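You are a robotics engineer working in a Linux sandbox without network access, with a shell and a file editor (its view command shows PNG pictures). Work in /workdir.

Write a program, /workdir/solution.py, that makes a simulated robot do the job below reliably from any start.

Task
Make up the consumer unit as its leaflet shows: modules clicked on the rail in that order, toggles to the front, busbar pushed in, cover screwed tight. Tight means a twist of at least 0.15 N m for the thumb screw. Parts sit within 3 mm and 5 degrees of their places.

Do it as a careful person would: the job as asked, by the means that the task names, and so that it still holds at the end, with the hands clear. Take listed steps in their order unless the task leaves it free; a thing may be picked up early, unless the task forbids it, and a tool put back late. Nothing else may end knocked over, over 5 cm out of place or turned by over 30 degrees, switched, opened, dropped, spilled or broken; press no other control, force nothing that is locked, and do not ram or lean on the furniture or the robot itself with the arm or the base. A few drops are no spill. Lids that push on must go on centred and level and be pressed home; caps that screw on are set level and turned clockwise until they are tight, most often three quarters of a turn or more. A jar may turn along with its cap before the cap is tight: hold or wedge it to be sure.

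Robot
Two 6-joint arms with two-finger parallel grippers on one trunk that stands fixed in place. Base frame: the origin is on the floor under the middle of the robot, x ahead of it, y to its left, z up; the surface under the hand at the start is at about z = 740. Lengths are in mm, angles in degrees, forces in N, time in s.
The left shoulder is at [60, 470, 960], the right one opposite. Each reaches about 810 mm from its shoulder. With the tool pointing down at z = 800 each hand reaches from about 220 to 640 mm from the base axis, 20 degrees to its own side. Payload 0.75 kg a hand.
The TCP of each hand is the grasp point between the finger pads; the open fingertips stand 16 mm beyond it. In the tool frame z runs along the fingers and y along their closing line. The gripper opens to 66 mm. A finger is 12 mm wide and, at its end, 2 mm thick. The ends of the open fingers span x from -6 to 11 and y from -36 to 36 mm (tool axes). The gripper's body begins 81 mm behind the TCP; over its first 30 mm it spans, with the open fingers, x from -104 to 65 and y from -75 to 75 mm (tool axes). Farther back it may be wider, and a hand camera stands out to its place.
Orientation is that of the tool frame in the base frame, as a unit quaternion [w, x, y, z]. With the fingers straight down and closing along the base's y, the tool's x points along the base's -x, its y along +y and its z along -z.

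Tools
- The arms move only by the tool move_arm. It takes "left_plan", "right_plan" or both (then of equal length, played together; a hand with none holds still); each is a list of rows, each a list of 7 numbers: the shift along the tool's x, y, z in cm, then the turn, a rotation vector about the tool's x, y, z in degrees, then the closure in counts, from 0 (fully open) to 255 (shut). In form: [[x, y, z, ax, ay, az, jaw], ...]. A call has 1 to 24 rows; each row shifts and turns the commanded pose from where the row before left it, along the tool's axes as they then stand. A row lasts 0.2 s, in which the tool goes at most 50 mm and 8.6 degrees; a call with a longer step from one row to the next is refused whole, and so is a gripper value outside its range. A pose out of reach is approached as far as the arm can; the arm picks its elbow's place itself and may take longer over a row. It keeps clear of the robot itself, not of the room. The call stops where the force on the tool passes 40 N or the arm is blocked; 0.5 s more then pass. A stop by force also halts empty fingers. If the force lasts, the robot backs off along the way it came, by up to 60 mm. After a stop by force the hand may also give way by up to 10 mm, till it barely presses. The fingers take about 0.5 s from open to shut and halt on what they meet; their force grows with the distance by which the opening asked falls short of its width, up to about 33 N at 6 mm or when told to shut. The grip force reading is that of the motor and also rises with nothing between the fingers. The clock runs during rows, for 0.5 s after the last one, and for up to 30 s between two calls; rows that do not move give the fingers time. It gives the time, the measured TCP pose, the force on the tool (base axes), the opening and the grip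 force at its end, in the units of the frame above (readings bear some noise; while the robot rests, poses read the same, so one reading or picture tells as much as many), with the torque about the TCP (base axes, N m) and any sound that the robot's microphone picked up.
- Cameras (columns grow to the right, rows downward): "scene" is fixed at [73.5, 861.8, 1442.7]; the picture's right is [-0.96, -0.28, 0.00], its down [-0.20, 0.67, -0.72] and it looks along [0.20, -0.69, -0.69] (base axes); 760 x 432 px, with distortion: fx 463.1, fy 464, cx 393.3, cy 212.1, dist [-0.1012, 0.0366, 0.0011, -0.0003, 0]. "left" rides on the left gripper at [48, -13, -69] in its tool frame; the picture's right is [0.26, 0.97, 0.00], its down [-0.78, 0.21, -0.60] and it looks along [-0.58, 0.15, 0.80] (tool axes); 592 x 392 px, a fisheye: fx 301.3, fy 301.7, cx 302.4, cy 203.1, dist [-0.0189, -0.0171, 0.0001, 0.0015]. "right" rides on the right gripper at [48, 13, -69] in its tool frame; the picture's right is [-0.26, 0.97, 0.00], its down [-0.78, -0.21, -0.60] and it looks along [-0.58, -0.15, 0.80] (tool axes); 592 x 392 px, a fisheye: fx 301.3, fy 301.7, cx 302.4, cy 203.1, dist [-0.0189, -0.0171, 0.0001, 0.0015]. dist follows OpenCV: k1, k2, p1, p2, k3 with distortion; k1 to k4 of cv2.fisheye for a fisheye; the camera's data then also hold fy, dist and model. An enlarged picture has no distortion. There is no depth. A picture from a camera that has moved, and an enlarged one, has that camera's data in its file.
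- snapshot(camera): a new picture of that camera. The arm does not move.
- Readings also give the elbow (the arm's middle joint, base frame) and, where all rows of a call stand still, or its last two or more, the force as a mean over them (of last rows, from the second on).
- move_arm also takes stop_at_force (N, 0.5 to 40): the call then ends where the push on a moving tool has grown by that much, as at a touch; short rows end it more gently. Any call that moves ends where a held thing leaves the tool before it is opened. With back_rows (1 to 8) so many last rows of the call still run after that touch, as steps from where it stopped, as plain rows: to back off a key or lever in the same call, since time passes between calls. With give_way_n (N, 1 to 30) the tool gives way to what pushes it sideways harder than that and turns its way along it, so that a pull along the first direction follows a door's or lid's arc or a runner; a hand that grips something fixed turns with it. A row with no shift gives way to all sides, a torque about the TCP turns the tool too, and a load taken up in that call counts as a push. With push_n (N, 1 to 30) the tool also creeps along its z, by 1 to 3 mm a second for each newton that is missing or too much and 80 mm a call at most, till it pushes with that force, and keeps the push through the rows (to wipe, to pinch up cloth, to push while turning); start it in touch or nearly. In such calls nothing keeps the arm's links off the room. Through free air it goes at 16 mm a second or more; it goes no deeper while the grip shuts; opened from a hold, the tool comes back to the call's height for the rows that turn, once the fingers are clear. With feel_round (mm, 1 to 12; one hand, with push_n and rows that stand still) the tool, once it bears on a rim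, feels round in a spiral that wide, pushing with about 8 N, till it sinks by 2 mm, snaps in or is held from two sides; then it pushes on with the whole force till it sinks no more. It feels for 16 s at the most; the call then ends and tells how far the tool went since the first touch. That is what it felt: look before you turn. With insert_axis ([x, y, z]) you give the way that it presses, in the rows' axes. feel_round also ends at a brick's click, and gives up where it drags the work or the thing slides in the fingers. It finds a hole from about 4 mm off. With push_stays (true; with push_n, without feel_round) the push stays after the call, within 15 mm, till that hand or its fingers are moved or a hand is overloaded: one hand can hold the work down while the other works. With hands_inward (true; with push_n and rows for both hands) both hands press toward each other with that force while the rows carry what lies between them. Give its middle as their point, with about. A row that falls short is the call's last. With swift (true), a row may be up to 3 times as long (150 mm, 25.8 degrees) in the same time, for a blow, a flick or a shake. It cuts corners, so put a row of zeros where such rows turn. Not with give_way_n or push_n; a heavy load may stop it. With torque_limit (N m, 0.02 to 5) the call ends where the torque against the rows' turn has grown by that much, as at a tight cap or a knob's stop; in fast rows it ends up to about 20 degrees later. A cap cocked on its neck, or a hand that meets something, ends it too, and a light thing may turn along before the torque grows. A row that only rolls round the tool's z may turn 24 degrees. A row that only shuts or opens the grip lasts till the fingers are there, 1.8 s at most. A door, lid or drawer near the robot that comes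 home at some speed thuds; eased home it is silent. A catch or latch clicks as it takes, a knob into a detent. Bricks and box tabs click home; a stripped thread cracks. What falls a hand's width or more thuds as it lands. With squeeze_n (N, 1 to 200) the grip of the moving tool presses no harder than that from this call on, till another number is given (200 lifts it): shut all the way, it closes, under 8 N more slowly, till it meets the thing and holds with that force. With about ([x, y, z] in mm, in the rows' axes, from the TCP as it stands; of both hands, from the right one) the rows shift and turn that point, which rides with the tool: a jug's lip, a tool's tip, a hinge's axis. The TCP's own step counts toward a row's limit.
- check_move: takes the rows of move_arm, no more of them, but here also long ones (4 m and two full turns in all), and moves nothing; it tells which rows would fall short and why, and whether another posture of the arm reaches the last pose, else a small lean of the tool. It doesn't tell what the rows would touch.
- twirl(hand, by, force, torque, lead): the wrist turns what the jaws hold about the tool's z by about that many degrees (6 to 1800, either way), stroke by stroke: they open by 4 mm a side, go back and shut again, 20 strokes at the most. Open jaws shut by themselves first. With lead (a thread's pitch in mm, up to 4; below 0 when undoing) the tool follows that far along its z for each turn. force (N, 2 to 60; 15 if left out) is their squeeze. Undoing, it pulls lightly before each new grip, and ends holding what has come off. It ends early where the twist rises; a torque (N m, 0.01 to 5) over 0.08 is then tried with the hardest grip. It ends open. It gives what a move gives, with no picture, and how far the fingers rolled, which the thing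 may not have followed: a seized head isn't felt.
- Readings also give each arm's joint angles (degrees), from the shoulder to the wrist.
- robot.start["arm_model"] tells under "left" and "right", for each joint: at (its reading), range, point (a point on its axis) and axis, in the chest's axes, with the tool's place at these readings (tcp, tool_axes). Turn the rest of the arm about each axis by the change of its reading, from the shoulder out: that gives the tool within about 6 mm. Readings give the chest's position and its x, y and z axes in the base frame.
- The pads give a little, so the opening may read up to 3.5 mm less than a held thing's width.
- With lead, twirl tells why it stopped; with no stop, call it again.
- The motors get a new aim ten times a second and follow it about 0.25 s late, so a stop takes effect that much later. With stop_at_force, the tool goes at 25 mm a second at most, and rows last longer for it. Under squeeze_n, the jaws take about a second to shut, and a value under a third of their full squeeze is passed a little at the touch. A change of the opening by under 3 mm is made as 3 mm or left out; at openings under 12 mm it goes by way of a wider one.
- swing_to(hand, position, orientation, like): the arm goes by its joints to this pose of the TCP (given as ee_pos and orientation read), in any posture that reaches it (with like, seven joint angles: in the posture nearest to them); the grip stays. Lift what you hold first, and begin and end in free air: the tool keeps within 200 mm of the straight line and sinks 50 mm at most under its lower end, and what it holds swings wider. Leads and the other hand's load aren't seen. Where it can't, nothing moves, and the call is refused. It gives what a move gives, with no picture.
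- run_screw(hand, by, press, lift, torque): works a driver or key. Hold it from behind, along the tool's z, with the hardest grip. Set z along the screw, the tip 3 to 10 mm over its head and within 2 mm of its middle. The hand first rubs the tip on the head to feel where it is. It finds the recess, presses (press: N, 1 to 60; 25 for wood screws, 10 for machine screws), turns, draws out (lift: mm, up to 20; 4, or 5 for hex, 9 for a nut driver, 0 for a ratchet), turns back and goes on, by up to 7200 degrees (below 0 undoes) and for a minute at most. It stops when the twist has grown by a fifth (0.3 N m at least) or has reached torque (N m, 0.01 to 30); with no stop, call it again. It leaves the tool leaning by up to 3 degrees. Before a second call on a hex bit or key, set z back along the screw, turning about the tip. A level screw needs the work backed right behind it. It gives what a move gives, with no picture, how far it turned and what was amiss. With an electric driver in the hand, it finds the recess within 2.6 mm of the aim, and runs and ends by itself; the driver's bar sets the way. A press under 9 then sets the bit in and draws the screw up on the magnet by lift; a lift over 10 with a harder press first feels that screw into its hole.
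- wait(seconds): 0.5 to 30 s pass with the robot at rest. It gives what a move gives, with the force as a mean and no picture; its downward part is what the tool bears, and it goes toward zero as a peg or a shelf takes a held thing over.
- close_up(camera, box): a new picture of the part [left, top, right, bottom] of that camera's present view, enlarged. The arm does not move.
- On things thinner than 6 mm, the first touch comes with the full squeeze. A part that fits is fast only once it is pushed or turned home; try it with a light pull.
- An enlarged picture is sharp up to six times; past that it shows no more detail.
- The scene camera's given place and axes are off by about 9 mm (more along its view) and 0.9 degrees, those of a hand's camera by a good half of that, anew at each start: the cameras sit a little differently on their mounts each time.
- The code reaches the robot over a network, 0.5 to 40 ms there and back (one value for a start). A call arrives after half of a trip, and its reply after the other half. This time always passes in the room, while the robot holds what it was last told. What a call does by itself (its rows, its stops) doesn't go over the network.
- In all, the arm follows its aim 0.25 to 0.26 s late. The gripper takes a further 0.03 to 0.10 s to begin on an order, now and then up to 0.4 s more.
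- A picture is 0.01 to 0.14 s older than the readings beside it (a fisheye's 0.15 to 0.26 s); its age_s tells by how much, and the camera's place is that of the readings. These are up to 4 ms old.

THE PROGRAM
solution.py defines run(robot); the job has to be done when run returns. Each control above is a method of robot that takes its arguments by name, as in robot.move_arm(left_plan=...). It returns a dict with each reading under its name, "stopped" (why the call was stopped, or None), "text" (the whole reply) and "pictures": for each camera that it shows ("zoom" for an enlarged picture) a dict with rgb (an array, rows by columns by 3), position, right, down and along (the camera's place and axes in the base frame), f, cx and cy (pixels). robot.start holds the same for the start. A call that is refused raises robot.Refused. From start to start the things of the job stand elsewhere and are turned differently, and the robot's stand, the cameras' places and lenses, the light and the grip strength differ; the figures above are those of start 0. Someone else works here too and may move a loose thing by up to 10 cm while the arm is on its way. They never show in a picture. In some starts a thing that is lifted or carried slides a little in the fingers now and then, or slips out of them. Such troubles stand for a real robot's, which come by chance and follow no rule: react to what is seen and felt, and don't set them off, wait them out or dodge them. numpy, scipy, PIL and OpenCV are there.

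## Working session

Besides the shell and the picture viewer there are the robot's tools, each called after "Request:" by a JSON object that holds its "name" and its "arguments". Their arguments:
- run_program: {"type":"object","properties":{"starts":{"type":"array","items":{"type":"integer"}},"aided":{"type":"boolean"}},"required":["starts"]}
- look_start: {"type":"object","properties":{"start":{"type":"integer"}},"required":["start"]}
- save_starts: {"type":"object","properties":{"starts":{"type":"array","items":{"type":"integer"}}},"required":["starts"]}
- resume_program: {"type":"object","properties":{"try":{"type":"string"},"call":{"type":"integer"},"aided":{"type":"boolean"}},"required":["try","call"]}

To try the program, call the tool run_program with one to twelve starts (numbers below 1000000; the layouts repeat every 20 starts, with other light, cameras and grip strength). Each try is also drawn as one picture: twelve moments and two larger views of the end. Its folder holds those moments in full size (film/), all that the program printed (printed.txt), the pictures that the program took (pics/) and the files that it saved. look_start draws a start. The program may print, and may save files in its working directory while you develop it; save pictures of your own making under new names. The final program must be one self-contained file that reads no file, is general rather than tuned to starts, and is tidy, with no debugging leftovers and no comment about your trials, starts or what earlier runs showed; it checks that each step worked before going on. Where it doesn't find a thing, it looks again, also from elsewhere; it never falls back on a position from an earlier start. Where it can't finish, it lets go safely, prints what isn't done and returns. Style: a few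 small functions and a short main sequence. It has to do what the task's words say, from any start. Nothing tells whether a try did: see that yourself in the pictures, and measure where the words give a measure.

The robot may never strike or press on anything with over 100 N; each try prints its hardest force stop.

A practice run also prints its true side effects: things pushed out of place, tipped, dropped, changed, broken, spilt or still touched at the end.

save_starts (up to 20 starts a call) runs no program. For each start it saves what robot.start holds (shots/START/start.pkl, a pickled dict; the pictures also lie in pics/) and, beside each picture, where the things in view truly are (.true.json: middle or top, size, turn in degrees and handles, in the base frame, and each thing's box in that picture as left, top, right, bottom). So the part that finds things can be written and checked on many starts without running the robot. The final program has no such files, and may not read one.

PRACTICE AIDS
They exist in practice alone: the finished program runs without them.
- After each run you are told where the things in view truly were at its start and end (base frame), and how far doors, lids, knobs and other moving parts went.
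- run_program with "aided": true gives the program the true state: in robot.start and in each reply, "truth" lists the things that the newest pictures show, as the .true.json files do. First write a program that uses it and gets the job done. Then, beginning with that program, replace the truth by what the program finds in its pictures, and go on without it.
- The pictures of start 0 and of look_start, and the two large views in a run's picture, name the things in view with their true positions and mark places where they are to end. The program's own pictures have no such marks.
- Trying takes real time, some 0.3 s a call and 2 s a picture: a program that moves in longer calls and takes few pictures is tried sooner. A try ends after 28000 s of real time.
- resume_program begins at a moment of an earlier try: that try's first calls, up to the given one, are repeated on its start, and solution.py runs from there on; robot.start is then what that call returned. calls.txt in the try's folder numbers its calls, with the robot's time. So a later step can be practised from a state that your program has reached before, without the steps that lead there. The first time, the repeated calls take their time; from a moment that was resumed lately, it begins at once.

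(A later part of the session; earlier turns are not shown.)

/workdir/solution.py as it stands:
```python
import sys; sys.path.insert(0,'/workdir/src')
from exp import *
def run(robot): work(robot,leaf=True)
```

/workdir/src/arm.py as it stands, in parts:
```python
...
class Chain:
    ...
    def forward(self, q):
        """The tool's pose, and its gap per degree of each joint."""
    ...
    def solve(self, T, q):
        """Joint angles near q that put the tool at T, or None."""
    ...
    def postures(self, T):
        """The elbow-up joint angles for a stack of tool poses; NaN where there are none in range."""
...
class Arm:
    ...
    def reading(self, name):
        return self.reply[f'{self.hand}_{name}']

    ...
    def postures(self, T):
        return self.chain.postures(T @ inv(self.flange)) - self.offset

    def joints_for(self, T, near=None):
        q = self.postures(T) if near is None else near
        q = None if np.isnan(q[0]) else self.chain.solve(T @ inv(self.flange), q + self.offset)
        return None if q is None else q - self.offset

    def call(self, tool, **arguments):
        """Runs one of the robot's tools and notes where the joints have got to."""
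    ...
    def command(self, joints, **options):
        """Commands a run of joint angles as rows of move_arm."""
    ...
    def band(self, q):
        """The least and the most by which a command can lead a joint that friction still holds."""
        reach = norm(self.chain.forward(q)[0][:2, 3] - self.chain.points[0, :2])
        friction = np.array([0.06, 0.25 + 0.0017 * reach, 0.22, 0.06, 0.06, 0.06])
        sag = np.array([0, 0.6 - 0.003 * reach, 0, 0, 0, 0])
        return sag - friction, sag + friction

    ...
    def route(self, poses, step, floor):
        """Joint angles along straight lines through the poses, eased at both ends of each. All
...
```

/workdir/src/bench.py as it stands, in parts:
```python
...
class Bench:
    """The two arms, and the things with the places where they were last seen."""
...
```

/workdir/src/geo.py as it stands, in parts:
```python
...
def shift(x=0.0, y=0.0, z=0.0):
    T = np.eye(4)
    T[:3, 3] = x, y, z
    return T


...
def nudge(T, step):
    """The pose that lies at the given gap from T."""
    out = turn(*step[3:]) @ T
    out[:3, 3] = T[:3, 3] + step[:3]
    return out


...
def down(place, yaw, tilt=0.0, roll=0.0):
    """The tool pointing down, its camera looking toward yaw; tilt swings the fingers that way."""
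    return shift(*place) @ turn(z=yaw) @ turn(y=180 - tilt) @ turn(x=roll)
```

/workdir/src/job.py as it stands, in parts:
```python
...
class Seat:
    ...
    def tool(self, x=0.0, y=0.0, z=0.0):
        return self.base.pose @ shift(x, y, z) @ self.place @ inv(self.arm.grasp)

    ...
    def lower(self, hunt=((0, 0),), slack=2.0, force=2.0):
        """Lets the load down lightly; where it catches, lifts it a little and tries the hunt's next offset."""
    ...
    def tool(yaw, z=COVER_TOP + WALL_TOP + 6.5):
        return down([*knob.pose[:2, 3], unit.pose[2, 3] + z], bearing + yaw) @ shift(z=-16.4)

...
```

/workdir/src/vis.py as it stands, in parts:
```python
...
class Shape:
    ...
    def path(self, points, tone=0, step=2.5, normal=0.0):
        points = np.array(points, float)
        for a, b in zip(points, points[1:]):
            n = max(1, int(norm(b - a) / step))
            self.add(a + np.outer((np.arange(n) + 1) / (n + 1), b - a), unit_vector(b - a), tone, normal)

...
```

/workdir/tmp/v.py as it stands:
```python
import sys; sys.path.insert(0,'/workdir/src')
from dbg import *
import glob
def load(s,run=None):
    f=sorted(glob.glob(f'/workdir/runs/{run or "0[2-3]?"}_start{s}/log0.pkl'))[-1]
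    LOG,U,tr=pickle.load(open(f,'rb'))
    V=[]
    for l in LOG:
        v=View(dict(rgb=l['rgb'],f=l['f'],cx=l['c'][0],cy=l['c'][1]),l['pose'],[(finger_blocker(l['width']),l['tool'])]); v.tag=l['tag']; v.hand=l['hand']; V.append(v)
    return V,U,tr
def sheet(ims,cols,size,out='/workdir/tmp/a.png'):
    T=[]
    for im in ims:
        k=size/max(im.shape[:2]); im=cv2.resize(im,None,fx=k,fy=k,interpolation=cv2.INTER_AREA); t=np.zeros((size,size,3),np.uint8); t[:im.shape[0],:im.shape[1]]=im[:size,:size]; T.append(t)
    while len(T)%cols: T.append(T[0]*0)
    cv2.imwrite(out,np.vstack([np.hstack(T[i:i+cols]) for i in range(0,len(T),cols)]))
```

```bash
cd /workdir/tmp; cat > k1.py <<'E'
from v import *
class R: pass
np.set_printoptions(precision=3,suppress=True,linewidth=200)
rows=[]
for f in sorted(glob.glob('/workdir/runs/029_start*/kin.log')):
    s=int(f.split('start')[1].split('/')[0]); r=R(); r.start=pickle.load(open(f'/workdir/shots/{s}/start.pkl','rb')); A={h:Arm(r,h) for h in('left','right')}
    for l in open(f):
        w=l.split(); v=np.array(w[2:],float).reshape(6,6); a=A[w[0]]
        T,J=a.chain.forward(v[4]); lo,hi=a.band(v[4])
        rows.append(dict(s=s,hand=w[0],load=w[1],before=v[0],pre=v[1],goal=v[2],cmd=v[3],q=v[4],side=v[5],lo=lo,hi=hi,J=J,T=T))
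pickle.dump(rows,open('kin.pkl','wb'))
print(len(rows))
err=np.array([r['J']@(r['q']-Arm.PLAY*r['side']-r['goal']) for r in rows]); print('cart rms',err.std(0),err.mean(0))
for j in range(6):
  for d in (1,-1):
    m=[r for r in rows if d*(r['goal'][j]-r['pre'][j])>0.3 and d*(r['q'][j]-r['before'][j])>.3]
    res=np.array([r['cmd'][j]-r['q'][j]-(r['hi'] if d>0 else r['lo'])[j] for r in m]); lead=np.array([r['cmd'][j]-r['q'][j] for r in m])
    g={}
    for r,x in zip(m,res): g.setdefault((r['s'],r['hand']),[]).append(x)
    print(j,d,len(m),'lead %.3f res mean %.3f sd %.3f mad %.3f'%(lead.mean(),res.mean(),res.std(),1.48*np.median(abs(res-np.median(res)))),'| per arm',np.array([np.median(x) for x in g.values()]), 'cover',np.array([np.mean([x for r,x in zip(m,res) if r['load']=='cover'])]))
E
python3 k1.py 2>&1 | grep -v Warn
```

```text
1096
cart rms [1.718 1.93  2.744 0.472 0.335 0.252] [-0.255 -0.042 -0.896  0.037  0.017  0.001]
0 1 275 lead 0.063 res mean 0.003 sd 0.211 mad 0.216 | per arm [ 0.073  0.109 -0.073  0.1    0.036  0.005 -0.014 -0.047] cover [0.063]
0 -1 232 lead -0.032 res mean 0.028 sd 0.342 mad 0.266 | per arm [ 0.118 -0.104  0.035 -0.102  0.113  0.074 -0.085  0.056] cover [-0.004]
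1 1 490 lead 0.211 res mean -0.038 sd 0.351 mad 0.325 | per arm [-0.081  0.067 -0.04   0.036 -0.115  0.04  -0.179  0.048] cover [0.024]
1 -1 339 lead -1.447 res mean 0.063 sd 0.493 mad 0.346 | per arm [-0.02   0.004  0.253 -0.037  0.111  0.034  0.056 -0.001] cover [0.046]
2 1 332 lead 0.310 res mean 0.090 sd 0.451 mad 0.412 | per arm [-0.039  0.249 -0.114  0.086 -0.078  0.126  0.074  0.014] cover [0.246]
2 -1 440 lead -0.376 res mean -0.156 sd 0.680 mad 0.663 | per arm [-0.298 -0.432 -0.103 -0.308 -0.205 -0.316  0.011 -0.049] cover [-0.124]
3 1 200 lead 0.181 res mean 0.121 sd 0.400 mad 0.378 | per arm [-0.094  0.367  0.186  0.058  0.076  0.332  0.176  0.234] cover [-0.041]
3 -1 178 lead -0.220 res mean -0.160 sd 0.439 mad 0.495 | per arm [-0.202 -0.328 -0.156 -0.317 -0.057 -0.275  0.157 -0.228] cover [-0.416]
4 1 410 lead 0.285 res mean 0.225 sd 0.443 mad 0.403 | per arm [0.168 0.33  0.176 0.32  0.113 0.322 0.061 0.243] cover [0.03]
4 -1 434 lead -0.232 res mean -0.172 sd 0.379 mad 0.388 | per arm [-0.189 -0.103 -0.092 -0.176 -0.15  -0.281 -0.164 -0.368] cover [-0.152]
5 1 260 lead 0.119 res mean 0.059 sd 0.385 mad 0.383 | per arm [ 0.066 -0.059  0.017  0.003  0.059 -0.058  0.223  0.116] cover [-0.093]
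5 -1 252 lead -0.068 res mean -0.008 sd 0.413 mad 0.351 | per arm [ 0.141  0.159 -0.044 -0.045  0.077  0.132 -0.199 -0.086] cover [0.157]
```

```bash
cd /workdir/runs/029_start2; sed -n '60,64p' calls.txt | cut -c1-400; sed -n '40,52p' calls.log | cut -c1-200; ls pics | wc -l; du -sh /workdir/runs; df -h /workdir | tail -1; ls /workdir/old /workdir/old/src_ctx4a; grep -n "def wiggle\|def click_on" -A28 /workdir/old/src_ctx4a/job.py | head -70
```

```text
60 119.0 s move_arm
61 120.7 s move_arm
62 122.7 s move_arm
63 123.6 s move_arm
64 124.9 s move_arm
66 129.6 move_arm {'left_plan': 11} [465.7, 461.6, 855.3] F [1.0, -0.1, 4.9] M [-0.09, 0.11, 0.04] w 62.5 0.1 
68 131.4 move_arm {'left_plan': 3} [466.3, 461.4, 835.3] F [3.4, -0.4, 4.8] M [0.0, 0.32, 0.0] w 62.5 0.0 
69 133.1 move_arm {'left_plan': 6} [466.4, 458.9, 812.5] F [2.4, 0.9, 4.4] M [-0.04, 0.27, 0.02] w 62.5 0.1 
70 134.9 move_arm {'left_plan': 1} [465.9, 459.3, 811.6] F [1.2, 2.1, 8.4] M [-0.43, 0.22, 0.03] w 44.5 32.1 
71 137.3 move_arm {'left_plan': 9} [465.4, 459.4, 910.2] F [-1.4, -0.6, -10.9] M [0.09, -0.32, 0.02] w 44.5 32.2 
73 145.1 move_arm {'left_plan': 24} [355.5, 256.5, 914.0] F [-9.2, 7.1, -2.1] M [0.02, 0.18, 0.01] w 44.5 32.1 
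74 145.8 move_arm {'left_plan': 1} [355.6, 256.3, 914.1] F [-8.8, 7.6, -3.3] M [0.06, 0.15, 0.0] w 44.5 31.6 
76 148.5 move_arm {'left_plan': 8} [354.4, 255.1, 853.9] F [1.2, -2.1, 3.4] M [0.24, 0.23, -0.05] w 44.5 31.8 
78 151.7 move_arm {'left_plan': 10} [352.4, 258.1, 839.0] F [2.6, -0.9, 4.1] M [0.11, 0.3, 0.08] w 44.5 32.5 
80 154.0 move_arm {'left_plan': 6} [351.7, 259.5, 832.5] F [1.9, 1.2, 2.6] M [0.1, 0.07, 0.01] w 44.5 32.2 
81 155.0 move_arm {'left_plan': 2} [351.7, 259.6, 831.4] F [6.0, -3.9, 16.9] M [0.3, 0.27, 0.02] w 44.5 31.5 
82 155.9 move_arm {'left_plan': 2} [351.8, 259.5, 830.6] F [0.3, -0.7, 19.9] M [-0.16, -0.23, 0.01] w 44.5 32.2 {'heard': 'snap'}
83 156.8 move_arm {'left_plan': 2} [351.4, 259.7, 830.6] F [11.2, -8.0, 2.6] M [0.27, 0.77, -0.02] w 44.5 31.8 
372
1.9G	/workdir/runs
/dev/vda        252G  3.4G   78G   5% /
/workdir/old:
dev1
src_ctx2
src_ctx3a
src_ctx4a

/workdir/old/src_ctx4a:
arm.py
bench.py
calib.py
dbg.py
detect.py
exp.py
geo.py
job.py
parts.py
plan.py
vis.py
119:def click_on(bench, thing, x):
120-    """Clicks a module on the rail."""
121-    arm, place = bench.left, shift(x, RAIL_Y, SEAT_Z)
122-    grasp = fetch(bench, thing, place[None])
123-    seat = Seat(bench, arm, bench.unit, place)
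124-    arm.travel(seat.tool(5, 0, 88), bench.level + CARRY)
125-    seat.look(6)
126-    arm.go(seat.tool(4, 2, 27), step=20)
127-    seat.look()
128-    arm.go(seat.tool(0.4, 2, 24), seat.tool(0.4, 1.5, 14), seat.tool(0.4, 0, 9), step=4)
129-    seat.look()
130-    seat.lower([(0.4, 0), (0.4, 0), (0.4, -1), (0.4, 1), (0, -2), (0, 2)], slack=2.5)
131-    if not press_home(arm, -bench.unit.pose[:3, 2]):
132-        raise Trouble(f'the {thing.name} module did not click')
133-    seat.look()
134-    let_go(bench, arm, grasp.opening)
135-    bench.fitted(thing, place)
136-
137-
138-def lay_busbar(bench, bar):
139-    arm, place = bench.left, shift(BUSBAR_X, -52, RIB_TOP)
140-    fetch(bench, bar, place[None])
141-    seat = Seat(bench, arm, bench.unit, place)
142-    arm.travel(seat.tool(0, 0, 72), bench.level + CARRY)
143-    seat.look(6)
144-    arm.go(seat.tool(0, 0, 34), step=20)
145-    seat.look()
146-    arm.go(seat.tool(0, 0, 7), step=6)
147-    seat.look()
```

```bash
cd /workdir/tmp; cat > k2.py <<'E'
from v import *
class R: pass
np.set_printoptions(precision=3,suppress=True,linewidth=200)
rows=pickle.load(open('kin.pkl','rb')); C={}; AR={}
for r in rows:
    k=r['s'],r['hand']
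    if k not in AR:
        o=R(); o.start=pickle.load(open(f'/workdir/shots/{k[0]}/start.pkl','rb')); AR[k]=Arm(o,k[1]); C[k]=np.eye(4)
    a=AR[k]; fk=lambda q:a.chain.forward(q)[0]
    true=a.chain.solve(C[k]@fk(r['cmd']),r['cmd']); r['lead']=true-r['q'] if true is not None else np.full(6,np.nan)
    C[k]=C[k]@fk(r['cmd'])@inv(fk(r['q']+np.clip(r['cmd']-r['q'],r['lo'],r['hi'])))
pickle.dump(rows,open('kin2.pkl','wb'))
for r in [r for r in rows if r['s']==2 and r['hand']=='left'][:60]:
    print(r['load'][:3].ljust(3),r['q'].round(),' dq',(r['goal']-r['pre']).round(1),' lead',r['lead'].round(2))
E
python3 k2.py 2>&1 | cut -c1-170
```

```text
-   [36. 16. 80.  7. 93. 55.]  dq [-7.   5.1  2.2  3.5 -2.9  2.8]  lead [-0.09  0.32  0.61  0.11 -0.34  0.18]
-   [ 38.  33.  58.  13. 101. 109.]  dq [ 0.4  4.3 -6.2  1.4  2.5 12. ]  lead [ 0.17  0.72 -0.75  0.26  0.45  0.19]
-   [ 23. -25. 137.  35.  50.  71.]  dq [-1.7 -9.   8.8  1.9 -5.4 -3.1]  lead [ 0.45 -0.5   0.35 -0.28 -0.45  0.34]
-   [ 27.  10. 100.  18.  80.   1.]  dq [  1.2   6.2  -7.6  -3.1   6.3 -12.1]  lead [-0.05  1.09 -0.93  0.01  0.44 -0.89]
-   [ 65.   1. 108. -23.  75. -28.]  dq [ 11.   -2.9   4.6 -11.6  -3.2  -7.3]  lead [-0.13 -1.28  0.74  0.17 -0.73 -0.75]
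-   [ 37.  41.  51.   4. 115. -43.]  dq [ -5.1  10.6 -16.2   6.3  10.7  -2.2]  lead [-0.21  0.32  0.03  0.15 -0.34 -0.4 ]
-   [ 50.  18.  75. -25.  69.  54.]  dq [ 1.2 -2.9  4.2 -3.9 -7.4 12.9]  lead [-0.1  -2.19  1.25 -0.17 -1.05  0.13]
-   [ -7.  -0. 100.   5.  96.  12.]  dq [-14.9   0.4   1.3   4.7   4.5 -12.3]  lead [-0.09  1.01  0.37 -0.34 -0.5  -0.33]
-   [ 15.  18.  81.   1. 102. -29.]  dq [  5.4   5.9  -7.3  -1.5   2.6 -12.4]  lead [ 0.02  0.73 -0.7  -0.36  0.13 -0.57]
-   [ 45.  27.  66. -19.  94. -60.]  dq [  8.5   3.8  -5.9  -6.8  -3.  -11.8]  lead [-0.12 -0.24  0.62 -0.27 -1.2  -0.48]
-   [ 51.  23.  58.  -9.  97. -31.]  dq [ 2.2 -0.6 -4.1  3.8  1.2 11.7]  lead [-0.48 -2.52  1.3   0.34 -1.33 -0.5 ]
-   [-12. -25. 117.  -1.  89. -13.]  dq [-9.3 -0.5  0.6  0.7  0.2 -2.5]  lead [-1.12  0.01  0.16 -0.16 -0.67 -1.21]
-   [ 45.  46.  63.  17.  58. 127.]  dq [ 0.8  6.  -7.   1.   0.8  5. ]  lead [-0.25 -0.67  1.88  0.89 -1.17 -1.46]
-   [ 46.  49.  61.  17.  57. 127.]  dq [ 0.6  2.8 -1.5  0.1 -1.5  0.1]  lead [-0.33 -0.93  2.13  1.13 -2.08 -1.77]
-   [ 46.  51.  60.  18.  54. 127.]  dq [ 0.4  1.8 -1.   0.2 -1.5 -0.1]  lead [-0.1  -0.12  1.21  0.95 -1.58 -1.74]
red [ 47.  45.  53.  15.  67. 131.]  dq [-0.  -1.6 -3.7 -0.8  5.1  1.7]  lead [-0.42 -3.58  1.22  0.81 -1.04 -1.37]
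red [ 1. 40. 82.  0. 82.  0.]  dq [ 0.   5.7  3.1  0.  -8.7 -0.1]  lead [-0.44  1.61 -2.08 -0.29  0.36 -0.83]
-   [ 1. 40. 73. -0. 91.  1.]  dq [-0.1 -0.3 -5.5 -0.   5.8  0.1]  lead [-0.52 -0.48 -2.02 -0.32  0.25 -0.83]
-   [  1.  21. 103.  -1.  59.   1.]  dq [ 0.1 -1.8  5.1 -0.1 -7.1  0.1]  lead [-0.49  1.71 -1.03 -0.14 -0.77 -0.64]
-   [  2.  22. 104.  -1.  54.   2.]  dq [ 0.   1.9  0.9  0.  -2.8 -0. ]  lead [-0.31  1.74 -1.21 -0.19 -0.54 -0.59]
-   [  2.  25. 105.  -1.  51.   2.]  dq [ 0.1  1.9  0.6 -0.  -2.4  0. ]  lead [-0.47  1.8  -1.09 -0.16 -0.78 -0.9 ]
red [ 2. 15. 99. -1. 67.  2.]  dq [-0.  -2.8 -3.   0.   5.8 -0.1]  lead [-0.62 -0.84 -1.41 -0.15 -0.53 -1.01]
red [ 37.   8. 109.  -2.  63. 126.]  dq [ 1.8  0.2 -0.3 -0.   0.   6.3]  lead [-0.72  0.43  0.17 -0.   -1.2  -1.03]
red [ 37.  14. 114.  -2.  52. 127.]  dq [-0.1  2.6  1.8  0.3 -4.5 -0.2]  lead [-1.37  0.84  0.45  0.86 -1.41 -2.06]
red [ 37.  15. 115.  -3.  51. 128.]  dq [ 0.1  0.4  0.5 -0.  -1.   0.2]  lead [-1.27  0.98  0.19  0.56 -0.93 -2.14]
-   [ 38.  13. 114.  -3.  55. 128.]  dq [ 0.1 -2.6 -1.4  0.1  4.  -0.1]  lead [-1.58 -1.11 -0.48  0.91 -0.59 -2.56]
-   [-13. -25. 116.  -1.  90. -14.]  dq [-3.2 -0.2 -1.2  0.1  1.3 -7.3]  lead [-1.77  1.48 -1.21  0.15 -1.23 -2.42]
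-   [56. 51. 49. -2. 81. 55.]  dq [  1.4   9.1 -12.9  -0.    3.8   1.5]  lead [-0.78 -1.    2.55  0.61 -1.67 -1.15]
-   [57. 53. 49. -1. 80. 56.]  dq [ 0.   0.9  1.4  0.  -2.4 -0. ]  lead [-0.77 -1.42  3.25  0.75 -2.4  -1.4 ]
-   [56. 54. 51. -1. 76. 56.]  dq [-0.1  0.8  1.1  0.1 -2.5 -0.2]  lead [-0.82 -1.    2.83  1.   -2.37 -1.61]
-   [56. 54. 51. -1. 75. 56.]  dq [0. 0. 0. 0. 0. 0.]  lead [-0.84 -3.22  1.97  0.92 -1.63 -1.67]
bla [56. 50. 40. -1. 91. 56.]  dq [ 0.  -0.3 -5.9 -0.1  6.4  0. ]  lead [-0.91 -4.07  2.33  0.76 -1.83 -1.18]
bla [ 41.  11. 104.  -1.  64. 131.]  dq [-1.8 -2.3  3.4 -0.1 -1.1  5.8]  lead [-1.52 -1.75  1.02  0.8  -1.08 -1.8 ]
bla [ 41.  17. 110.  -2.  54. 131.]  dq [ 0.   2.7  1.7 -0.2 -4.1  0.2]  lead [-1.48  0.57  0.6   0.63 -1.23 -2.2 ]
bla [ 41.  18. 112.  -2.  50. 131.]  dq [ 0.1  0.4  0.5 -0.  -1.   0.2]  lead [-1.52  0.76  0.22  0.96 -0.81 -2.65]
-   [ 42.  16. 110.  -4.  55. 133.]  dq [ 0.1 -2.6 -1.2  0.1  3.8 -0.1]  lead [-1.78 -1.22  0.08  1.51 -1.06 -3.24]
-   [-14. -25. 116.  -1.  89. -15.]  dq [-3.4 -0.1 -1.2  0.1  1.3 -7.4]  lead [-1.66  2.12 -1.41  0.21 -1.19 -2.02]
-   [71. 51. 50. -2. 81. 70.]  dq [  1.4   8.9 -12.7  -0.    3.8   1.4]  lead [-0.53 -2.1   3.5   1.   -2.69 -1.12]
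-   [71. 52. 50. -1. 78. 71.]  dq [ 0.   1.   1.5  0.  -2.4 -0. ]  lead [-0.77 -1.82  3.48  1.22 -2.33 -1.46]
-   [71. 54. 51. -1. 75. 71.]  dq [-0.2  0.9  0.8  0.1 -1.9 -0.2]  lead [-1.03 -1.69  3.45  1.48 -2.34 -1.89]
-   [71. 54. 51. -1. 75. 70.]  dq [0. 0. 0. 0. 0. 0.]  lead [-0.91 -4.25  3.54  1.34 -2.33 -1.61]
-   [71. 54. 52. -1. 75. 70.]  dq [0. 0. 0. 0. 0. 0.]  lead [-0.59 -4.26  3.42  0.98 -2.16 -1.13]
blu [71. 50. 39. -1. 92. 71.]  dq [ 0.1 -0.4 -5.8 -0.1  6.2  0.2]  lead [-0.75 -5.95  5.29  0.93 -3.03 -1.  ]
blu [ 44.  13. 101.  -1.  66. 134.]  dq [-3.6 -1.9  2.8 -0.  -0.9  5.4]  lead [-2.2  -1.47  0.81  1.47 -1.11 -2.86]
blu [ 43.  19. 105.  -1.  56. 133.]  dq [-0.2  2.8  1.3 -0.1 -3.8 -0.2]  lead [-1.86  0.62  0.38  1.4  -0.88 -3.34]
blu [ 43.  21. 107.  -1.  53. 133.]  dq [ 0.1  0.4  0.5  0.  -0.9  0.1]  lead [-1.72  0.48  0.88  1.45 -1.52 -3.28]
-   [ 43.  18. 107.  -2.  56. 133.]  dq [ 0.  -2.5 -1.2  0.   3.7  0. ]  lead [-1.88 -1.18 -0.39  1.62 -0.89 -3.29]
-   [-13. -25. 116.  -1.  89. -13.]  dq [-3.6 -0.1 -1.2 -0.   1.3 -7.5]  lead [-2.86  2.49 -1.28  0.69 -1.55 -3.5 ]
-   [71. 51. 50. -2. 81. 71.]  dq [  1.3   8.9 -12.8  -0.    3.9   1.4]  lead [-0.87 -2.6   4.15  1.2  -2.77 -1.44]
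-   [71. 52. 50. -1. 79. 71.]  dq [ 0.   1.1  1.8  0.  -2.9 -0. ]  lead [-0.85 -2.54  4.82  1.43 -3.17 -1.39]
-   [71. 54. 52. -1. 76. 71.]  dq [-0.   0.8  0.8  0.1 -1.7  0. ]  lead [-0.77 -2.1   4.16  1.42 -2.92 -1.56]
yel [71. 49. 41. -1. 91. 71.]  dq [-0.  -0.4 -5.9 -0.   6.4 -0. ]  lead [-1.14 -5.95  5.24  1.23 -3.38 -1.45]
yel [ 46.  17.  96.  -1.  67. 136.]  dq [-3.2 -1.7  2.6 -0.  -1.   5.8]  lead [-2.3  -1.82  1.29  1.66 -1.61 -3.18]
yel [ 46.  22. 101.  -1.  57. 135.]  dq [-0.2  2.4  1.7 -0.2 -4.1 -0.1]  lead [-2.06  0.57  0.93  1.67 -1.9  -3.35]
yel [ 45.  24. 103.  -1.  53. 136.]  dq [ 0.1  0.4  0.5  0.  -0.9  0.1]  lead [-1.81  0.47  0.7   1.97 -1.56 -3.75]
-   [ 46.  21. 103.  -2.  56. 136.]  dq [ 0.  -2.5 -1.2  0.   3.7  0. ]  lead [-2.02 -1.49 -0.14  2.1  -0.92 -3.83]
-   [-13. -25. 116.  -1.  90. -14.]  dq [-3.9 -0.1 -1.2  0.   1.3 -7.8]  lead [-2.83  3.16 -1.15  0.83 -2.13 -3.67]
-   [71. 50. 52. -1. 80. 70.]  dq [  1.3   8.7 -12.3  -0.    3.6   1.4]  lead [-0.93 -2.91  4.53  1.34 -3.65 -1.47]
-   [71. 51. 51. -1. 78. 71.]  dq [ 0.   1.   1.4  0.  -2.4 -0. ]  lead [-1.07 -2.33  4.    1.88 -2.88 -1.74]
-   [71. 54. 51. -0. 76. 71.]  dq [-0.1  1.4  0.2  0.3 -1.6 -0.2]  lead [-1.09 -2.64  4.62  1.53 -3.61 -2.01]
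```

```bash
cd /workdir/old; grep -n "lead" src_ctx2/arm.py | head -30; ls dev1 ../dev; cat ../runs/01[0-4]_start*/solution.py 2>/dev/null | grep -n "def \|lead" | head -40
```

```text
77:        self.q, self.lead, self.side = self.chain.home.copy(), np.zeros(6), np.zeros(6)
112:        self.lead = self.lead - (self.q - before)
116:        rows, at = [], self.chain.forward(self.q + self.lead)[0]
124:        self.lead = joints[-1] - self.q
128:                self.lead = np.zeros(6)
132:        """The least and the most by which a command can lead a joint that friction still holds."""
139:        """Takes the links through a run of joint angles, leading each joint by its friction. With
143:        at, aim, commands = self.q - self.PLAY * self.side, self.q + self.lead, []
152:            self.lead = np.clip(self.lead, *self.band(self.q))
189:        self.command([self.q + self.lead], **options)
../dev:
__pycache__
brief.sh
geo.py
kin.py
models.py
mont.py
tools.py
tri.py
vis.py
x0.py
x1.py

dev1:
__pycache__
geo.py
kin.py
models.py
mont.py
tools.py
tri.py
vis.py
x0.py
x1.py
3:def run(robot):
22:def run(robot):
43:def keep(tag,a,v): LOG.append(dict(tag=tag,hand=a.hand,pose=v.pose,tool=a.pose,width=a.width,rgb=v.rgb,f=v.f,c=v.centre,q=a.q,side=a.side,mount=a.mount))
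44:def calibrate(a,U,known):
56:def run(robot):
87:def keep(tag,a,v): LOG.append(dict(tag=tag,hand=a.hand,pose=v.pose,tool=a.pose,width=a.width,rgb=v.rgb,f=v.f,c=v.centre,q=a.q,side=a.side,mount=a.mount))
88:def calibrate(a,U,known):
100:def run(robot):
131:def keep(tag,a,v): LOG.append(dict(tag=tag,hand=a.hand,pose=v.pose,tool=a.pose,width=a.width,rgb=v.rgb,f=v.f,c=v.centre,q=a.q,side=a.side,mount=a.mount))
132:def calibrate(a,U,known):
144:def run(robot):
175:def keep(tag,a,v): LOG.append(dict(tag=tag,hand=a.hand,pose=v.pose,tool=a.pose,width=a.width,rgb=v.rgb,f=v.f,c=v.centre,q=a.q,side=a.side,mount=a.mount))
176:def calibrate(a,U,known):
188:def run(robot):
219:def keep(tag,a,v): LOG.append(dict(tag=tag,hand=a.hand,pose=v.pose,tool=a.pose,width=a.width,rgb=v.rgb,f=v.f,c=v.centre,q=a.q,side=a.side,mount=a.mount))
220:def calibrate(a,U,known):
232:def run(robot):
263:def keep(tag,a,v): LOG.append(dict(tag=tag,hand=a.hand,pose=v.pose,tool=a.pose,width=a.width,rgb=v.rgb,f=v.f,c=v.centre,q=a.q,side=a.side,mount=a.mount))
264:def calibrate(a,U,known):
276:def run(robot):
307:def keep(tag,a,v): LOG.append(dict(tag=tag,hand=a.hand,pose=v.pose,tool=a.pose,width=a.width,rgb=v.rgb,f=v.f,c=v.centre,q=a.q,side=a.side,mount=a.mount))
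308:def calibrate(a,U,known):
320:def run(robot):
351:def keep(tag,a,v): LOG.append(dict(tag=tag,hand=a.hand,pose=v.pose,tool=a.pose,width=a.width,rgb=v.rgb,f=v.f,c=v.centre,q=a.q,side=a.side,mount=a.mount))
352:def calibrate(a,U,known):
364:def run(robot):
393:def run(robot):
398:    def at(dx=0,dy=0,dz=0): return U.pose@shift(dx,dy,dz)@seat@inv(t.grip)
403:        L.go(at(0,0,z)); log(z,gap(at(),L.pose),L.lead,L.reading('wrist_force'))
409:def run(robot):
412:    def cmd(tag,qs): L.command(qs); D.append((tag,qs[-1].copy(),L.q.copy(),L.reading('wrist_force'),L.reading('ft_torque')))
426:                a=L.chain.forward(L.q+L.lead)[0]; b=shift(0,0,dz)@T
431:def run(robot):
434:    def cmd(tag,qs): L.command(qs); D.append((tag,qs[-1].copy(),L.q.copy(),L.reading('wrist_force'),L.reading('ft_torque')))
448:                a=L.chain.forward(L.q+L.lead)[0]; b=shift(0,0,dz)@T
453:def run(robot):
459:        L.go(T,push=f); D.append((L.q,L.lead,L.reading('wrist_force'),L.reading('ft_torque'))); log(np.array(f),L.reading('wrist_force'),gap(T,L.pose))
464:    def at(dx=0,dy=0,dz=0): return U.pose@shift(dx,dy,dz)@seat@inv(t.grip)
465:    def rel(): return gap(seat,inv(U.pose)@L.pose@t.grip)
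```

```bash
cd /workdir
cat > solution.py <<'E'
import sys; sys.path.insert(0,'/workdir/src')
from exp import *
def run(robot):
    D=[]; rng=np.random.default_rng(int(robot.start['left_ee_pos'][0]*10))
    A=Arm(robot,'left'),Arm(robot,'right')
    def cmd(a,tag,qs):
        a.command(qs); D.append((a.hand,tag,qs[-1].copy(),a.q.copy(),np.r_[a.reading('wrist_force'),a.reading('ft_torque')],np.array(a.reading('joint angles'))))
    for a,n in (A[0],12),(A[1],4):
        if a is A[1]: A[0].go(Bench.PARKED['left'])
        for k in range(n):
            while True:
                T=down((rng.uniform(230,520),rng.uniform(-60,560)*(1 if a is A[0] else -1),rng.uniform(870,920)),rng.choice([-90,0,90,-90])+rng.uniform(-10,10),rng.choice([0,0,0,20,-20]))
                q=a.postures(T)
                if q[2]>38 and q[4]>25 and abs(q[5])<150 and (a is A[1] or True): break
            cmd(a,'far',a.route([T],35,0))
            a.call('wait',seconds=1); D.append((a.hand,'wait',D[-1][2],a.q.copy(),np.r_[a.reading('wrist_force'),a.reading('ft_torque')],np.array(a.reading('joint angles'))))
            at=T
            for tag,d,m in ('dn',(0,0,-22),4),('dn2',(0,0,-5),2),('up',(0,0,27),4),('x+',(10,0,0),2),('x-',(-20,0,0),3),('y+',(10,10,0),2),('y-',(0,-20,0),3):
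                cmd(a,tag,[a.joints_for(shift(*(np.array(d)*(i+1)/m))@at) for i in range(m)]); at=shift(*d)@at
    pickle.dump(D,open('id.pkl','wb'))
E
```

```text
(no output)
```

Request:
{"name": "run_program", "arguments": {"starts": [0,2]}}

```text
start 0: the program ran to its end; ended at 216 s after 149 calls; force stops 0; side effects: none; picture: runs/030_start0/film.png
truly, at the start (base frame, mm): consumer unit middle [303.0, 163.0, 779.0], turned -91.0 degrees; comb busbar middle [453.0, 191.0, 756.0], turned -91.0 degrees; unit cover middle [317.0, 448.0, 778.0], turned -91.0 degrees; red main switch middle [406.0, -28.0, 785.0], turned -91.0 degrees; black trip switch middle [270.0, -77.0, 785.0], turned -91.0 degrees; blue breaker middle [404.0, -138.0, 785.0], turned -91.0 degrees; yellow breaker middle [403.0, -233.0, 785.0], turned -91.0 degrees; blue breaker middle [269.0, -187.0, 785.0], turned -91.0 degrees; green breaker middle [405.0, -88.0, 785.0], turned -91.0 degrees; yellow breaker middle [271.0, -17.0, 785.0], turned -91.0 degrees; green breaker middle [269.0, -137.0, 785.0], turned -91.0 degrees; blank module middle [404.0, -188.0, 781.0], turned -91.0 degrees; thumb screw middle [447.0, 86.0, 765.0], turned -91.0 degrees; thumb screw middle [471.0, 34.0, 760.0], turned -124.0 degrees; consumer unit kit board middle [333.0, 163.0, 751.0], turned -91.0 degrees; consumer unit leaflet middle [649.0, 110.0, 873.0], turned -89.0 degrees
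truly, at the end (base frame, mm): consumer unit middle [303.0, 163.0, 779.0], turned -91.0 degrees; comb busbar middle [453.0, 191.0, 756.0], turned -91.0 degrees; unit cover middle [317.0, 448.0, 778.0], turned -91.0 degrees; red main switch middle [406.0, -28.0, 785.0], turned -91.0 degrees; black trip switch middle [270.0, -77.0, 785.0], turned -91.0 degrees; blue breaker middle [404.0, -138.0, 785.0], turned -91.0 degrees; yellow breaker middle [403.0, -233.0, 785.0], turned -91.0 degrees; blue breaker middle [269.0, -187.0, 785.0], turned -91.0 degrees; green breaker middle [405.0, -88.0, 785.0], turned -91.0 degrees; yellow breaker middle [271.0, -17.0, 785.0], turned -91.0 degrees; green breaker middle [269.0, -137.0, 785.0], turned -91.0 degrees; blank module middle [404.0, -188.0, 781.0], turned -91.0 degrees; thumb screw middle [447.0, 86.0, 765.0], turned -91.0 degrees; thumb screw middle [471.0, 34.0, 760.0], turned -124.0 degrees; wax tin middle [430.0, 785.0, 749.0], turned -90.0 degrees

start 2: the program ran to its end; ended at 217 s after 149 calls; force stops 0; side effects: none; picture: runs/030_start2/film.png
truly, at the start (base frame, mm): consumer unit middle [336.0, 180.0, 779.0], turned -89.0 degrees; comb busbar middle [486.0, 211.0, 756.0], turned -89.0 degrees; unit cover middle [343.0, 465.0, 778.0], turned -89.0 degrees; red main switch middle [443.0, -9.0, 785.0], turned -89.0 degrees; black trip switch middle [309.0, -61.0, 785.0], turned -89.0 degrees; blue breaker middle [444.0, -119.0, 785.0], turned -89.0 degrees; yellow breaker middle [445.0, -214.0, 785.0], turned -89.0 degrees; blue breaker middle [310.0, -171.0, 785.0], turned -89.0 degrees; green breaker middle [444.0, -69.0, 785.0], turned -89.0 degrees; yellow breaker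 middle [308.0, -1.0, 785.0], turned -89.0 degrees; green breaker middle [309.0, -121.0, 785.0], turned -89.0 degrees; blank module middle [445.0, -169.0, 781.0], turned -89.0 degrees; thumb screw middle [482.0, 106.0, 765.0], turned -89.0 degrees; thumb screw middle [482.0, 53.0, 765.0], turned -89.0 degrees; consumer unit kit board middle [366.0, 180.0, 751.0], turned -89.0 degrees
truly, at the end (base frame, mm): consumer unit middle [336.0, 180.0, 779.0], turned -89.0 degrees; comb busbar middle [486.0, 211.0, 756.0], turned -89.0 degrees; unit cover middle [343.0, 465.0, 778.0], turned -89.0 degrees; red main switch middle [443.0, -9.0, 785.0], turned -89.0 degrees; black trip switch middle [309.0, -61.0, 785.0], turned -89.0 degrees; blue breaker middle [444.0, -119.0, 785.0], turned -89.0 degrees; yellow breaker middle [445.0, -214.0, 785.0], turned -89.0 degrees; blue breaker middle [310.0, -171.0, 785.0], turned -89.0 degrees; green breaker middle [444.0, -69.0, 785.0], turned -89.0 degrees; yellow breaker middle [308.0, -1.0, 785.0], turned -89.0 degrees; green breaker middle [309.0, -121.0, 785.0], turned -89.0 degrees; blank module middle [445.0, -169.0, 781.0], turned -89.0 degrees; thumb screw middle [482.0, 106.0, 765.0], turned -89.0 degrees; thumb screw middle [482.0, 53.0, 765.0], turned -89.0 degrees; wax tin middle [480.0, 785.0, 749.0], turned -90.0 degrees
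truly, parts that move: brown mailer right inner wall turns from 90 (shut) to 0 (open) degrees: 0 at the start, 0 to 0 on the way, 0 at the end
```

```bash
cd /workdir/tmp; cat > k3.py <<'E'
from v import *
np.set_printoptions(precision=2,suppress=True,linewidth=200)
class R: pass
D=pickle.load(open('/workdir/runs/030_start0/id.pkl','rb'))
o=R(); o.start=pickle.load(open('/workdir/shots/0/start.pkl','rb')); A={h:Arm(o,h) for h in('left','right')}
q0=None
for h,tag,c,q,F,ja in D[:27]+D[90:108]:
    T,J=A[h].chain.forward(q); tau=-(J[:3].T@F[:3]/np.radians(1000)+J[3:].T@F[3:])
    print(tag.ljust(4),q.round() if tag=='far' else (q-q0).round(1),' lead',c-q,' tau',tau); q0=q
E
python3 k3.py | cut -c1-170
```

```text
far  [  6.  -2. 121.   1.  60. -89.]  lead [-0.24  0.62  0.32 -0.99 -0.48  0.13]  tau [ 0.03  1.33  1.18 -0.13 -0.29 -0.06]
wait [-0.1  0.   0.1  0.  -0.1 -0.3]  lead [-0.15  0.59  0.27 -0.99 -0.4   0.38]  tau [-0.51  1.22  1.02 -0.38 -0.34 -0.06]
dn   [-0.1  2.3  1.9  0.  -4.3 -0.2]  lead [-0.04  0.64  0.47 -1.03 -0.49  0.58]  tau [-0.32  1.79  2.09 -0.22  0.1  -0.02]
dn2  [-0.1  0.6  0.7  0.  -1.3 -0.1]  lead [ 0.03  0.61  0.24 -1.04 -0.23  0.67]  tau [-0.14  1.65  1.93 -0.1   0.06 -0.01]
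up   [-0.1 -0.9 -1.9 -0.1  5.1 -0.1]  lead [ 0.14 -1.38 -0.38 -0.96  0.11  0.76]  tau [-0.06 -2.65 -2.12 -0.01  0.36 -0.01]
x+   [-0.2 -0.2 -1.9  0.1  0.4 -0.1]  lead [ 0.15  0.49 -0.6  -1.03  0.07  0.7 ]  tau [-0.2  -0.93 -4.55 -0.08 -2.15  0.02]
x-   [ 0.1 -1.7  3.1 -0.1 -0.4  0.2]  lead [ 0.39 -1.24  0.45 -0.91 -0.22  0.9 ]  tau [0.15 0.32 4.35 0.03 2.31 0.03]
y+   [-1.7 -0.1 -0.7  0.  -0.  -1.7]  lead [ 0.05  0.47 -0.71 -0.94  0.1   0.57]  tau [-0.17 -1.05 -4.59 -0.06 -2.39 -0.01]
y-   [ 3.1  0.4 -0.6  0.1  0.1  3.2]  lead [ 0.58  0.49 -0.58 -1.03  0.08  0.98]  tau [ 0.49 -0.83 -4.31  0.24 -2.12 -0.02]
far  [ 59.  22.  92. -20.  55.  64.]  lead [ 0.21  0.6  -0.28 -0.13 -0.36  0.38]  tau [ 1.07 -1.01 -4.83 -0.33 -2.96  0.01]
wait [ 0.1  0.1 -0.1 -0.1  0.   0.2]  lead [ 0.14  0.55 -0.18  0.01 -0.39  0.14]  tau [ 1.22 -1.42 -4.76 -0.31 -2.8  -0.05]
dn   [ 0.   1.9  0.7 -0.8 -3.   1.4]  lead [ 0.1   0.58  0.72 -0.09 -0.64  0.21]  tau [ 0.33  2.44  2.39  0.38  0.39 -0.03]
dn2  [ 0.   0.4  0.4 -0.3 -0.8  0.4]  lead [ 0.05  0.59  0.62 -0.06 -0.56  0.13]  tau [ 0.38  2.98  2.94  0.46  0.6  -0.05]
up   [-0.1 -0.  -1.   0.9  3.3 -1.6]  lead [ 0.11 -1.73 -0.27  0.22  0.16 -0.09]  tau [ 0.59 -3.83 -2.97 -0.28 -0.36 -0.  ]
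x+   [-0.8  0.  -1.2  0.4  0.3 -1.2]  lead [-0.17 -0.88 -0.57  0.2   0.06 -0.26]  tau [-0.36 -3.34 -3.8  -0.61 -1.06 -0.  ]
x-   [ 1.8 -0.8  1.6 -0.4 -0.   2.4]  lead [ 0.21 -1.83  0.7  -0.05 -0.29  0.12]  tau [-1.03 -0.14  4.77  0.21  3.23 -0.01]
y+   [-1.4 -0.6  0.8  0.1 -0.6 -1.5]  lead [-0.21 -1.85  0.83  0.07 -0.61 -0.06]  tau [-1.12 -0.3   4.46  0.31  2.9   0.05]
y-   [ 0.9  0.7 -3.7  0.2  1.5  0.3]  lead [ 0.23  0.44 -0.3   0.13  0.03  0.2 ]  tau [ 1.28 -1.35 -5.14 -0.18 -2.84  0.06]
far  [12. 38. 70.  1. 92.  2.]  lead [ 0.01  0.36 -0.5  -0.68  0.35  0.11]  tau [-0.67 -1.94 -5.52 -0.14 -3.22 -0.04]
wait [-0.1  0.1 -0.2  0.1  0.1 -0.1]  lead [ 0.09  0.3  -0.32 -0.77  0.25  0.2 ]  tau [-0.22 -1.3  -4.49 -0.09 -2.76 -0.  ]
dn   [ 0.   1.4  0.7 -0.  -2.5 -0. ]  lead [ 0.08  0.44  0.61 -0.72 -0.38  0.2 ]  tau [-0.23  2.42  2.12 -0.21  0.18 -0.05]
dn2  [-0.   0.4  0.4 -0.  -0.8 -0. ]  lead [ 0.1   0.38  0.55 -0.71 -0.26  0.23]  tau [-0.15  2.56  2.12 -0.16  0.11 -0.02]
up   [ 0.1  0.1 -0.9 -0.1  3.2  0.1]  lead [ 0.04 -1.64 -0.42 -0.65  0.39  0.19]  tau [-0.34 -3.12 -2.89 -0.18 -0.38 -0.  ]
x+   [-0.1  0.1 -3.5 -0.   1.6 -0.1]  lead [-0.07  0.42 -0.74 -0.69  0.54  0.13]  tau [-0.24 -1.84 -5.57 -0.11 -3.48  0.  ]
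x-   [ 0.1 -1.5  5.9  0.  -2.5  0. ]  lead [ 0.24 -2.19  0.79 -0.56 -0.27  0.5 ]  tau [0.61 0.76 5.58 0.3  3.86 0.05]
y+   [-1.  -0.1 -2.  -0.2  0.9 -0.8]  lead [-0.06 -0.52 -0.14 -0.78  0.16  0.07]  tau [-0.21 -2.1  -4.31 -0.15 -2.08 -0.02]
y-   [ 1.8  0.  -1.4  0.5  0.7  1.7]  lead [ 0.35  0.29 -0.27 -0.58  0.09  0.43]  tau [-0.01 -1.72 -5.51  0.18 -3.38  0.03]
far  [ -0.   2. 126.   4.  33.  -8.]  lead [-0.13  0.22 -1.12 -1.53  0.41  1.43]  tau [-0.4  -0.76 -4.21  0.07 -2.45  0.08]
wait [ 0.   0.  -0.2 -0.1 -0.   0.5]  lead [-0.16  0.19 -0.88 -1.43  0.44  0.96]  tau [-0.65 -0.83 -4.56 -0.06 -2.43  0.05]
dn   [-0.1  2.8  0.7  0.6 -4.2 -0.7]  lead [-0.04  0.18  0.08 -1.69  0.17  1.23]  tau [-0.2   2.42  2.61 -0.04  0.55  0.05]
dn2  [-0.   0.7  0.4  0.1 -1.1 -0.1]  lead [-0.03  0.16  0.01 -1.72  0.27  1.17]  tau [-0.29  2.48  2.71 -0.02  0.59  0.07]
up   [ 0.  -1.7 -0.8 -0.6  4.7  0.6]  lead [-0.08 -1.67 -1.14 -1.61  1.04  1.12]  tau [-0.68 -3.47 -3.2  -0.19 -0.57 -0.04]
x+   [-0.1 -0.1 -2.2  0.   0.7  0.1]  lead [ 0.03  0.02 -1.09 -1.7   0.81  1.14]  tau [ 0.1  -1.49 -4.56  0.07 -1.9  -0.02]
x-   [-0.  -1.7  3.1 -0.  -0.3 -0. ]  lead [ 0.   -1.52 -0.01 -1.57  0.12  1.01]  tau [-0.52 -0.24  3.95 -0.17  1.98  0.04]
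y+   [-1.7  0.  -1.2  1.1 -0.  -2.5]  lead [-0.13  0.15 -0.99 -1.63  0.68  0.94]  tau [-0.44 -1.13 -4.91  0.05 -2.2   0.04]
y-   [ 3.3 -0.  -0.  -2.4 -0.   5.3]  lead [ 0.22  0.16 -0.92 -1.52  0.54  0.94]  tau [ 0.38 -0.47 -3.09  0.11 -1.57 -0.04]
far  [  0.   5. 120.   1.  55.  -3.]  lead [ 0.14  0.53 -1.46 -1.26  1.48  1.08]  tau [-0.12 -0.86 -4.2  -0.08 -2.   -0.  ]
wait [-0.   0.  -0.1 -0.   0.1 -0. ]  lead [ 0.16  0.49 -1.34 -1.26  1.4   1.09]  tau [-0.41 -0.59 -3.91 -0.2  -1.9   0.02]
dn   [-0.   2.7  0.4 -0.1 -3.4  0.5]  lead [ 0.18  0.25 -0.08 -1.18  0.62  0.55]  tau [ 0.09  2.19  2.44 -0.01  0.28 -0.02]
dn2  [ 0.   0.5  0.4  0.  -0.8  0. ]  lead [ 0.15  0.35 -0.15 -1.19  0.47  0.53]  tau [-0.07  2.36  2.47 -0.16  0.21 -0.06]
up   [-0.  -1.3 -1.1  0.   4.5 -0.1]  lead [ 0.19 -1.47 -1.14 -1.22  1.09  0.65]  tau [-0.02 -2.83 -2.52 -0.14  0.05 -0.05]
x+   [ 0.1 -0.1 -2.1 -0.1  0.5  0.1]  lead [ 0.12  0.24 -1.25 -1.11  1.23  0.49]  tau [-0.07 -1.12 -4.33 -0.08 -1.93 -0.02]
x-   [-0.  -1.4  3.1 -0.  -0.4 -0. ]  lead [ 0.15 -1.64  0.07 -1.09  0.52  0.53]  tau [ 0.17 -0.2   4.05 -0.01  2.35 -0.04]
y+   [-1.4 -0.1 -0.8  0.  -0.1 -1.4]  lead [-0.19  0.15 -1.34 -1.11  1.15  0.2 ]  tau [-0.32 -1.56 -4.46 -0.17 -1.84 -0.04]
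y-   [ 2.9 -0.  -0.1  0.  -0.   3. ]  lead [ 0.3   0.2  -1.25 -1.11  1.17  0.58]  tau [ 0.39 -1.29 -4.33  0.13 -1.87 -0.04]
```

```bash
cd /workdir/tmp; cat > k4.py <<'E'
from v import *
np.set_printoptions(precision=2,suppress=True,linewidth=200)
class R: pass
for s in 0,2:
  D=pickle.load(open(f'/workdir/runs/030_start{s}/id.pkl','rb'))
  o=R(); o.start=pickle.load(open(f'/workdir/shots/{s}/start.pkl','rb'))
  for hand in 'left','right':
    a=Arm(o,hand); d=[x for x in D if x[0]==hand]; S=[]
    for p,(h,tag,c,q,F,ja) in zip(d,d[1:]):
        if tag in('far','wait'): continue
        T,J=a.chain.forward(q); Tc=a.chain.forward(c)[0]; dq=q-p[3]
        wrist=T[:3,3]-200*T[:3,2]; reach=norm(wrist[:2]-a.chain.points[0,:2])/400
        S.append((tag,c,q,np.sign(dq)*(abs(dq)>.35),np.linalg.inv(J),Tc,reach,-J[2]))
    def res(x):
        C=a.chain.tool@nudge(np.eye(4),x[:6])@inv(a.chain.tool); out=[]
        for tag,c,q,sg,Ji,Tc,reach,jz in S:
            lead=c-q+Ji@gap(Tc,C@Tc)
            fr=x[6:12]+np.array([0,x[12]*(reach-1),0,0,0,0]); sag=np.array([0,x[13]+x[14]*(reach-1),x[15]+x[16]*jz[2]/5,0,x[17]*jz[4],0])
            out.append((lead-sag-sg*fr)*(sg!=0))
        return np.array(out)
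    x=least_squares(lambda x:np.r_[res(x).ravel(),x*.01],np.zeros(18)).x; r=res(x); n=(r!=0).sum(0)
    print(s,hand,'C',x[:6],'fr',x[6:12],'rest',x[12:],'rms',np.sqrt((r**2).sum(0)/n))
    if hand=='left':
        print(np.array([r[i:i+7].sum(0)/(r[i:i+7]!=0).sum(0).clip(1) for i in range(0,len(r),7)]))
E
python3 k4.py | cut -c1-200
```

```text
0 left C [-0.26  0.35 -5.43  0.84 -0.55 -0.05] fr [0.22 1.08 0.52 0.09 0.3  0.15] rest [ 0.81 -0.92 -1.15 -0.3  -0.04 -0.09] rms [0.09 0.16 0.24 0.09 0.31 0.17]
[[ 0.13  0.08  0.22  0.   -0.45  0.18]
 [-0.04 -0.15  0.21 -0.02 -0.34  0.09]
 [ 0.07  0.05  0.17 -0.02 -0.2   0.01]
 [ 0.11  0.09  0.21  0.   -0.35  0.31]
 [ 0.04  0.22  0.14  0.   -0.22  0.06]
 [-0.05  0.04 -0.   -0.03 -0.14  0.09]
 [-0.03  0.04 -0.21  0.    0.05 -0.02]
 [ 0.05  0.09 -0.12 -0.02  0.16 -0.07]
 [ 0.01 -0.07 -0.07  0.06 -0.01  0.08]
 [-0.1  -0.15 -0.08  0.08  0.3  -0.12]
 [-0.07 -0.19 -0.22 -0.04  0.36 -0.06]
 [-0.08 -0.06 -0.36  0.    0.52 -0.27]]
0 right C [ 0.33 -0.68 -9.09 -1.14 -0.42  0.04] fr [0.18 1.   0.51 0.18 0.3  0.2 ] rest [ 0.5  -1.17 -1.04 -0.36  0.15 -0.05] rms [0.11 0.13 0.13 0.09 0.11 0.21]
2 left C [-0.2  -0.05 -3.57  0.66 -0.57  0.05] fr [0.21 0.98 0.47 0.17 0.24 0.2 ] rest [ 0.65 -0.76 -1.17 -0.5  -0.04 -0.23] rms [0.13 0.18 0.26 0.15 0.2  0.17]
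[[ 0.   -0.2   0.28 -0.21 -0.21  0.1 ]
 [-0.12  0.16 -0.21  0.18  0.14 -0.17]
 [-0.12  0.12 -0.09 -0.1  -0.11 -0.22]
 [-0.05 -0.12  0.29  0.03 -0.03  0.04]
 [-0.13  0.16 -0.08  0.    0.02 -0.15]
 [-0.1   0.07 -0.13  0.    0.17 -0.09]
 [ 0.09  0.1  -0.39  0.    0.34 -0.01]
 [ 0.08  0.13 -0.1   0.    0.08  0.05]
 [ 0.07 -0.03  0.13  0.   -0.07  0.14]
 [ 0.01 -0.13  0.22  0.08 -0.18 -0.02]
 [ 0.18  0.01  0.05  0.    0.05  0.01]
 [ 0.29 -0.3   0.14  0.   -0.22  0.28]]
2 right C [ 1.48 -1.85 -2.89 -0.27 -0.19 -0.21] fr [ 0.13  0.96  0.52 -0.    0.3   0.18] rest [ 0.62 -0.88 -0.53 -0.3   0.53 -0.92] rms [0.12 0.11 0.16  nan 0.18 0.13]/workdir/tmp/k4.py:22: RuntimeWarning: invalid value encountered in divide
  print(s,hand,'C',x[:6],'fr',x[6:12],'rest',x[12:],'rms',np.sqrt((r**2).sum(0)/n))
```

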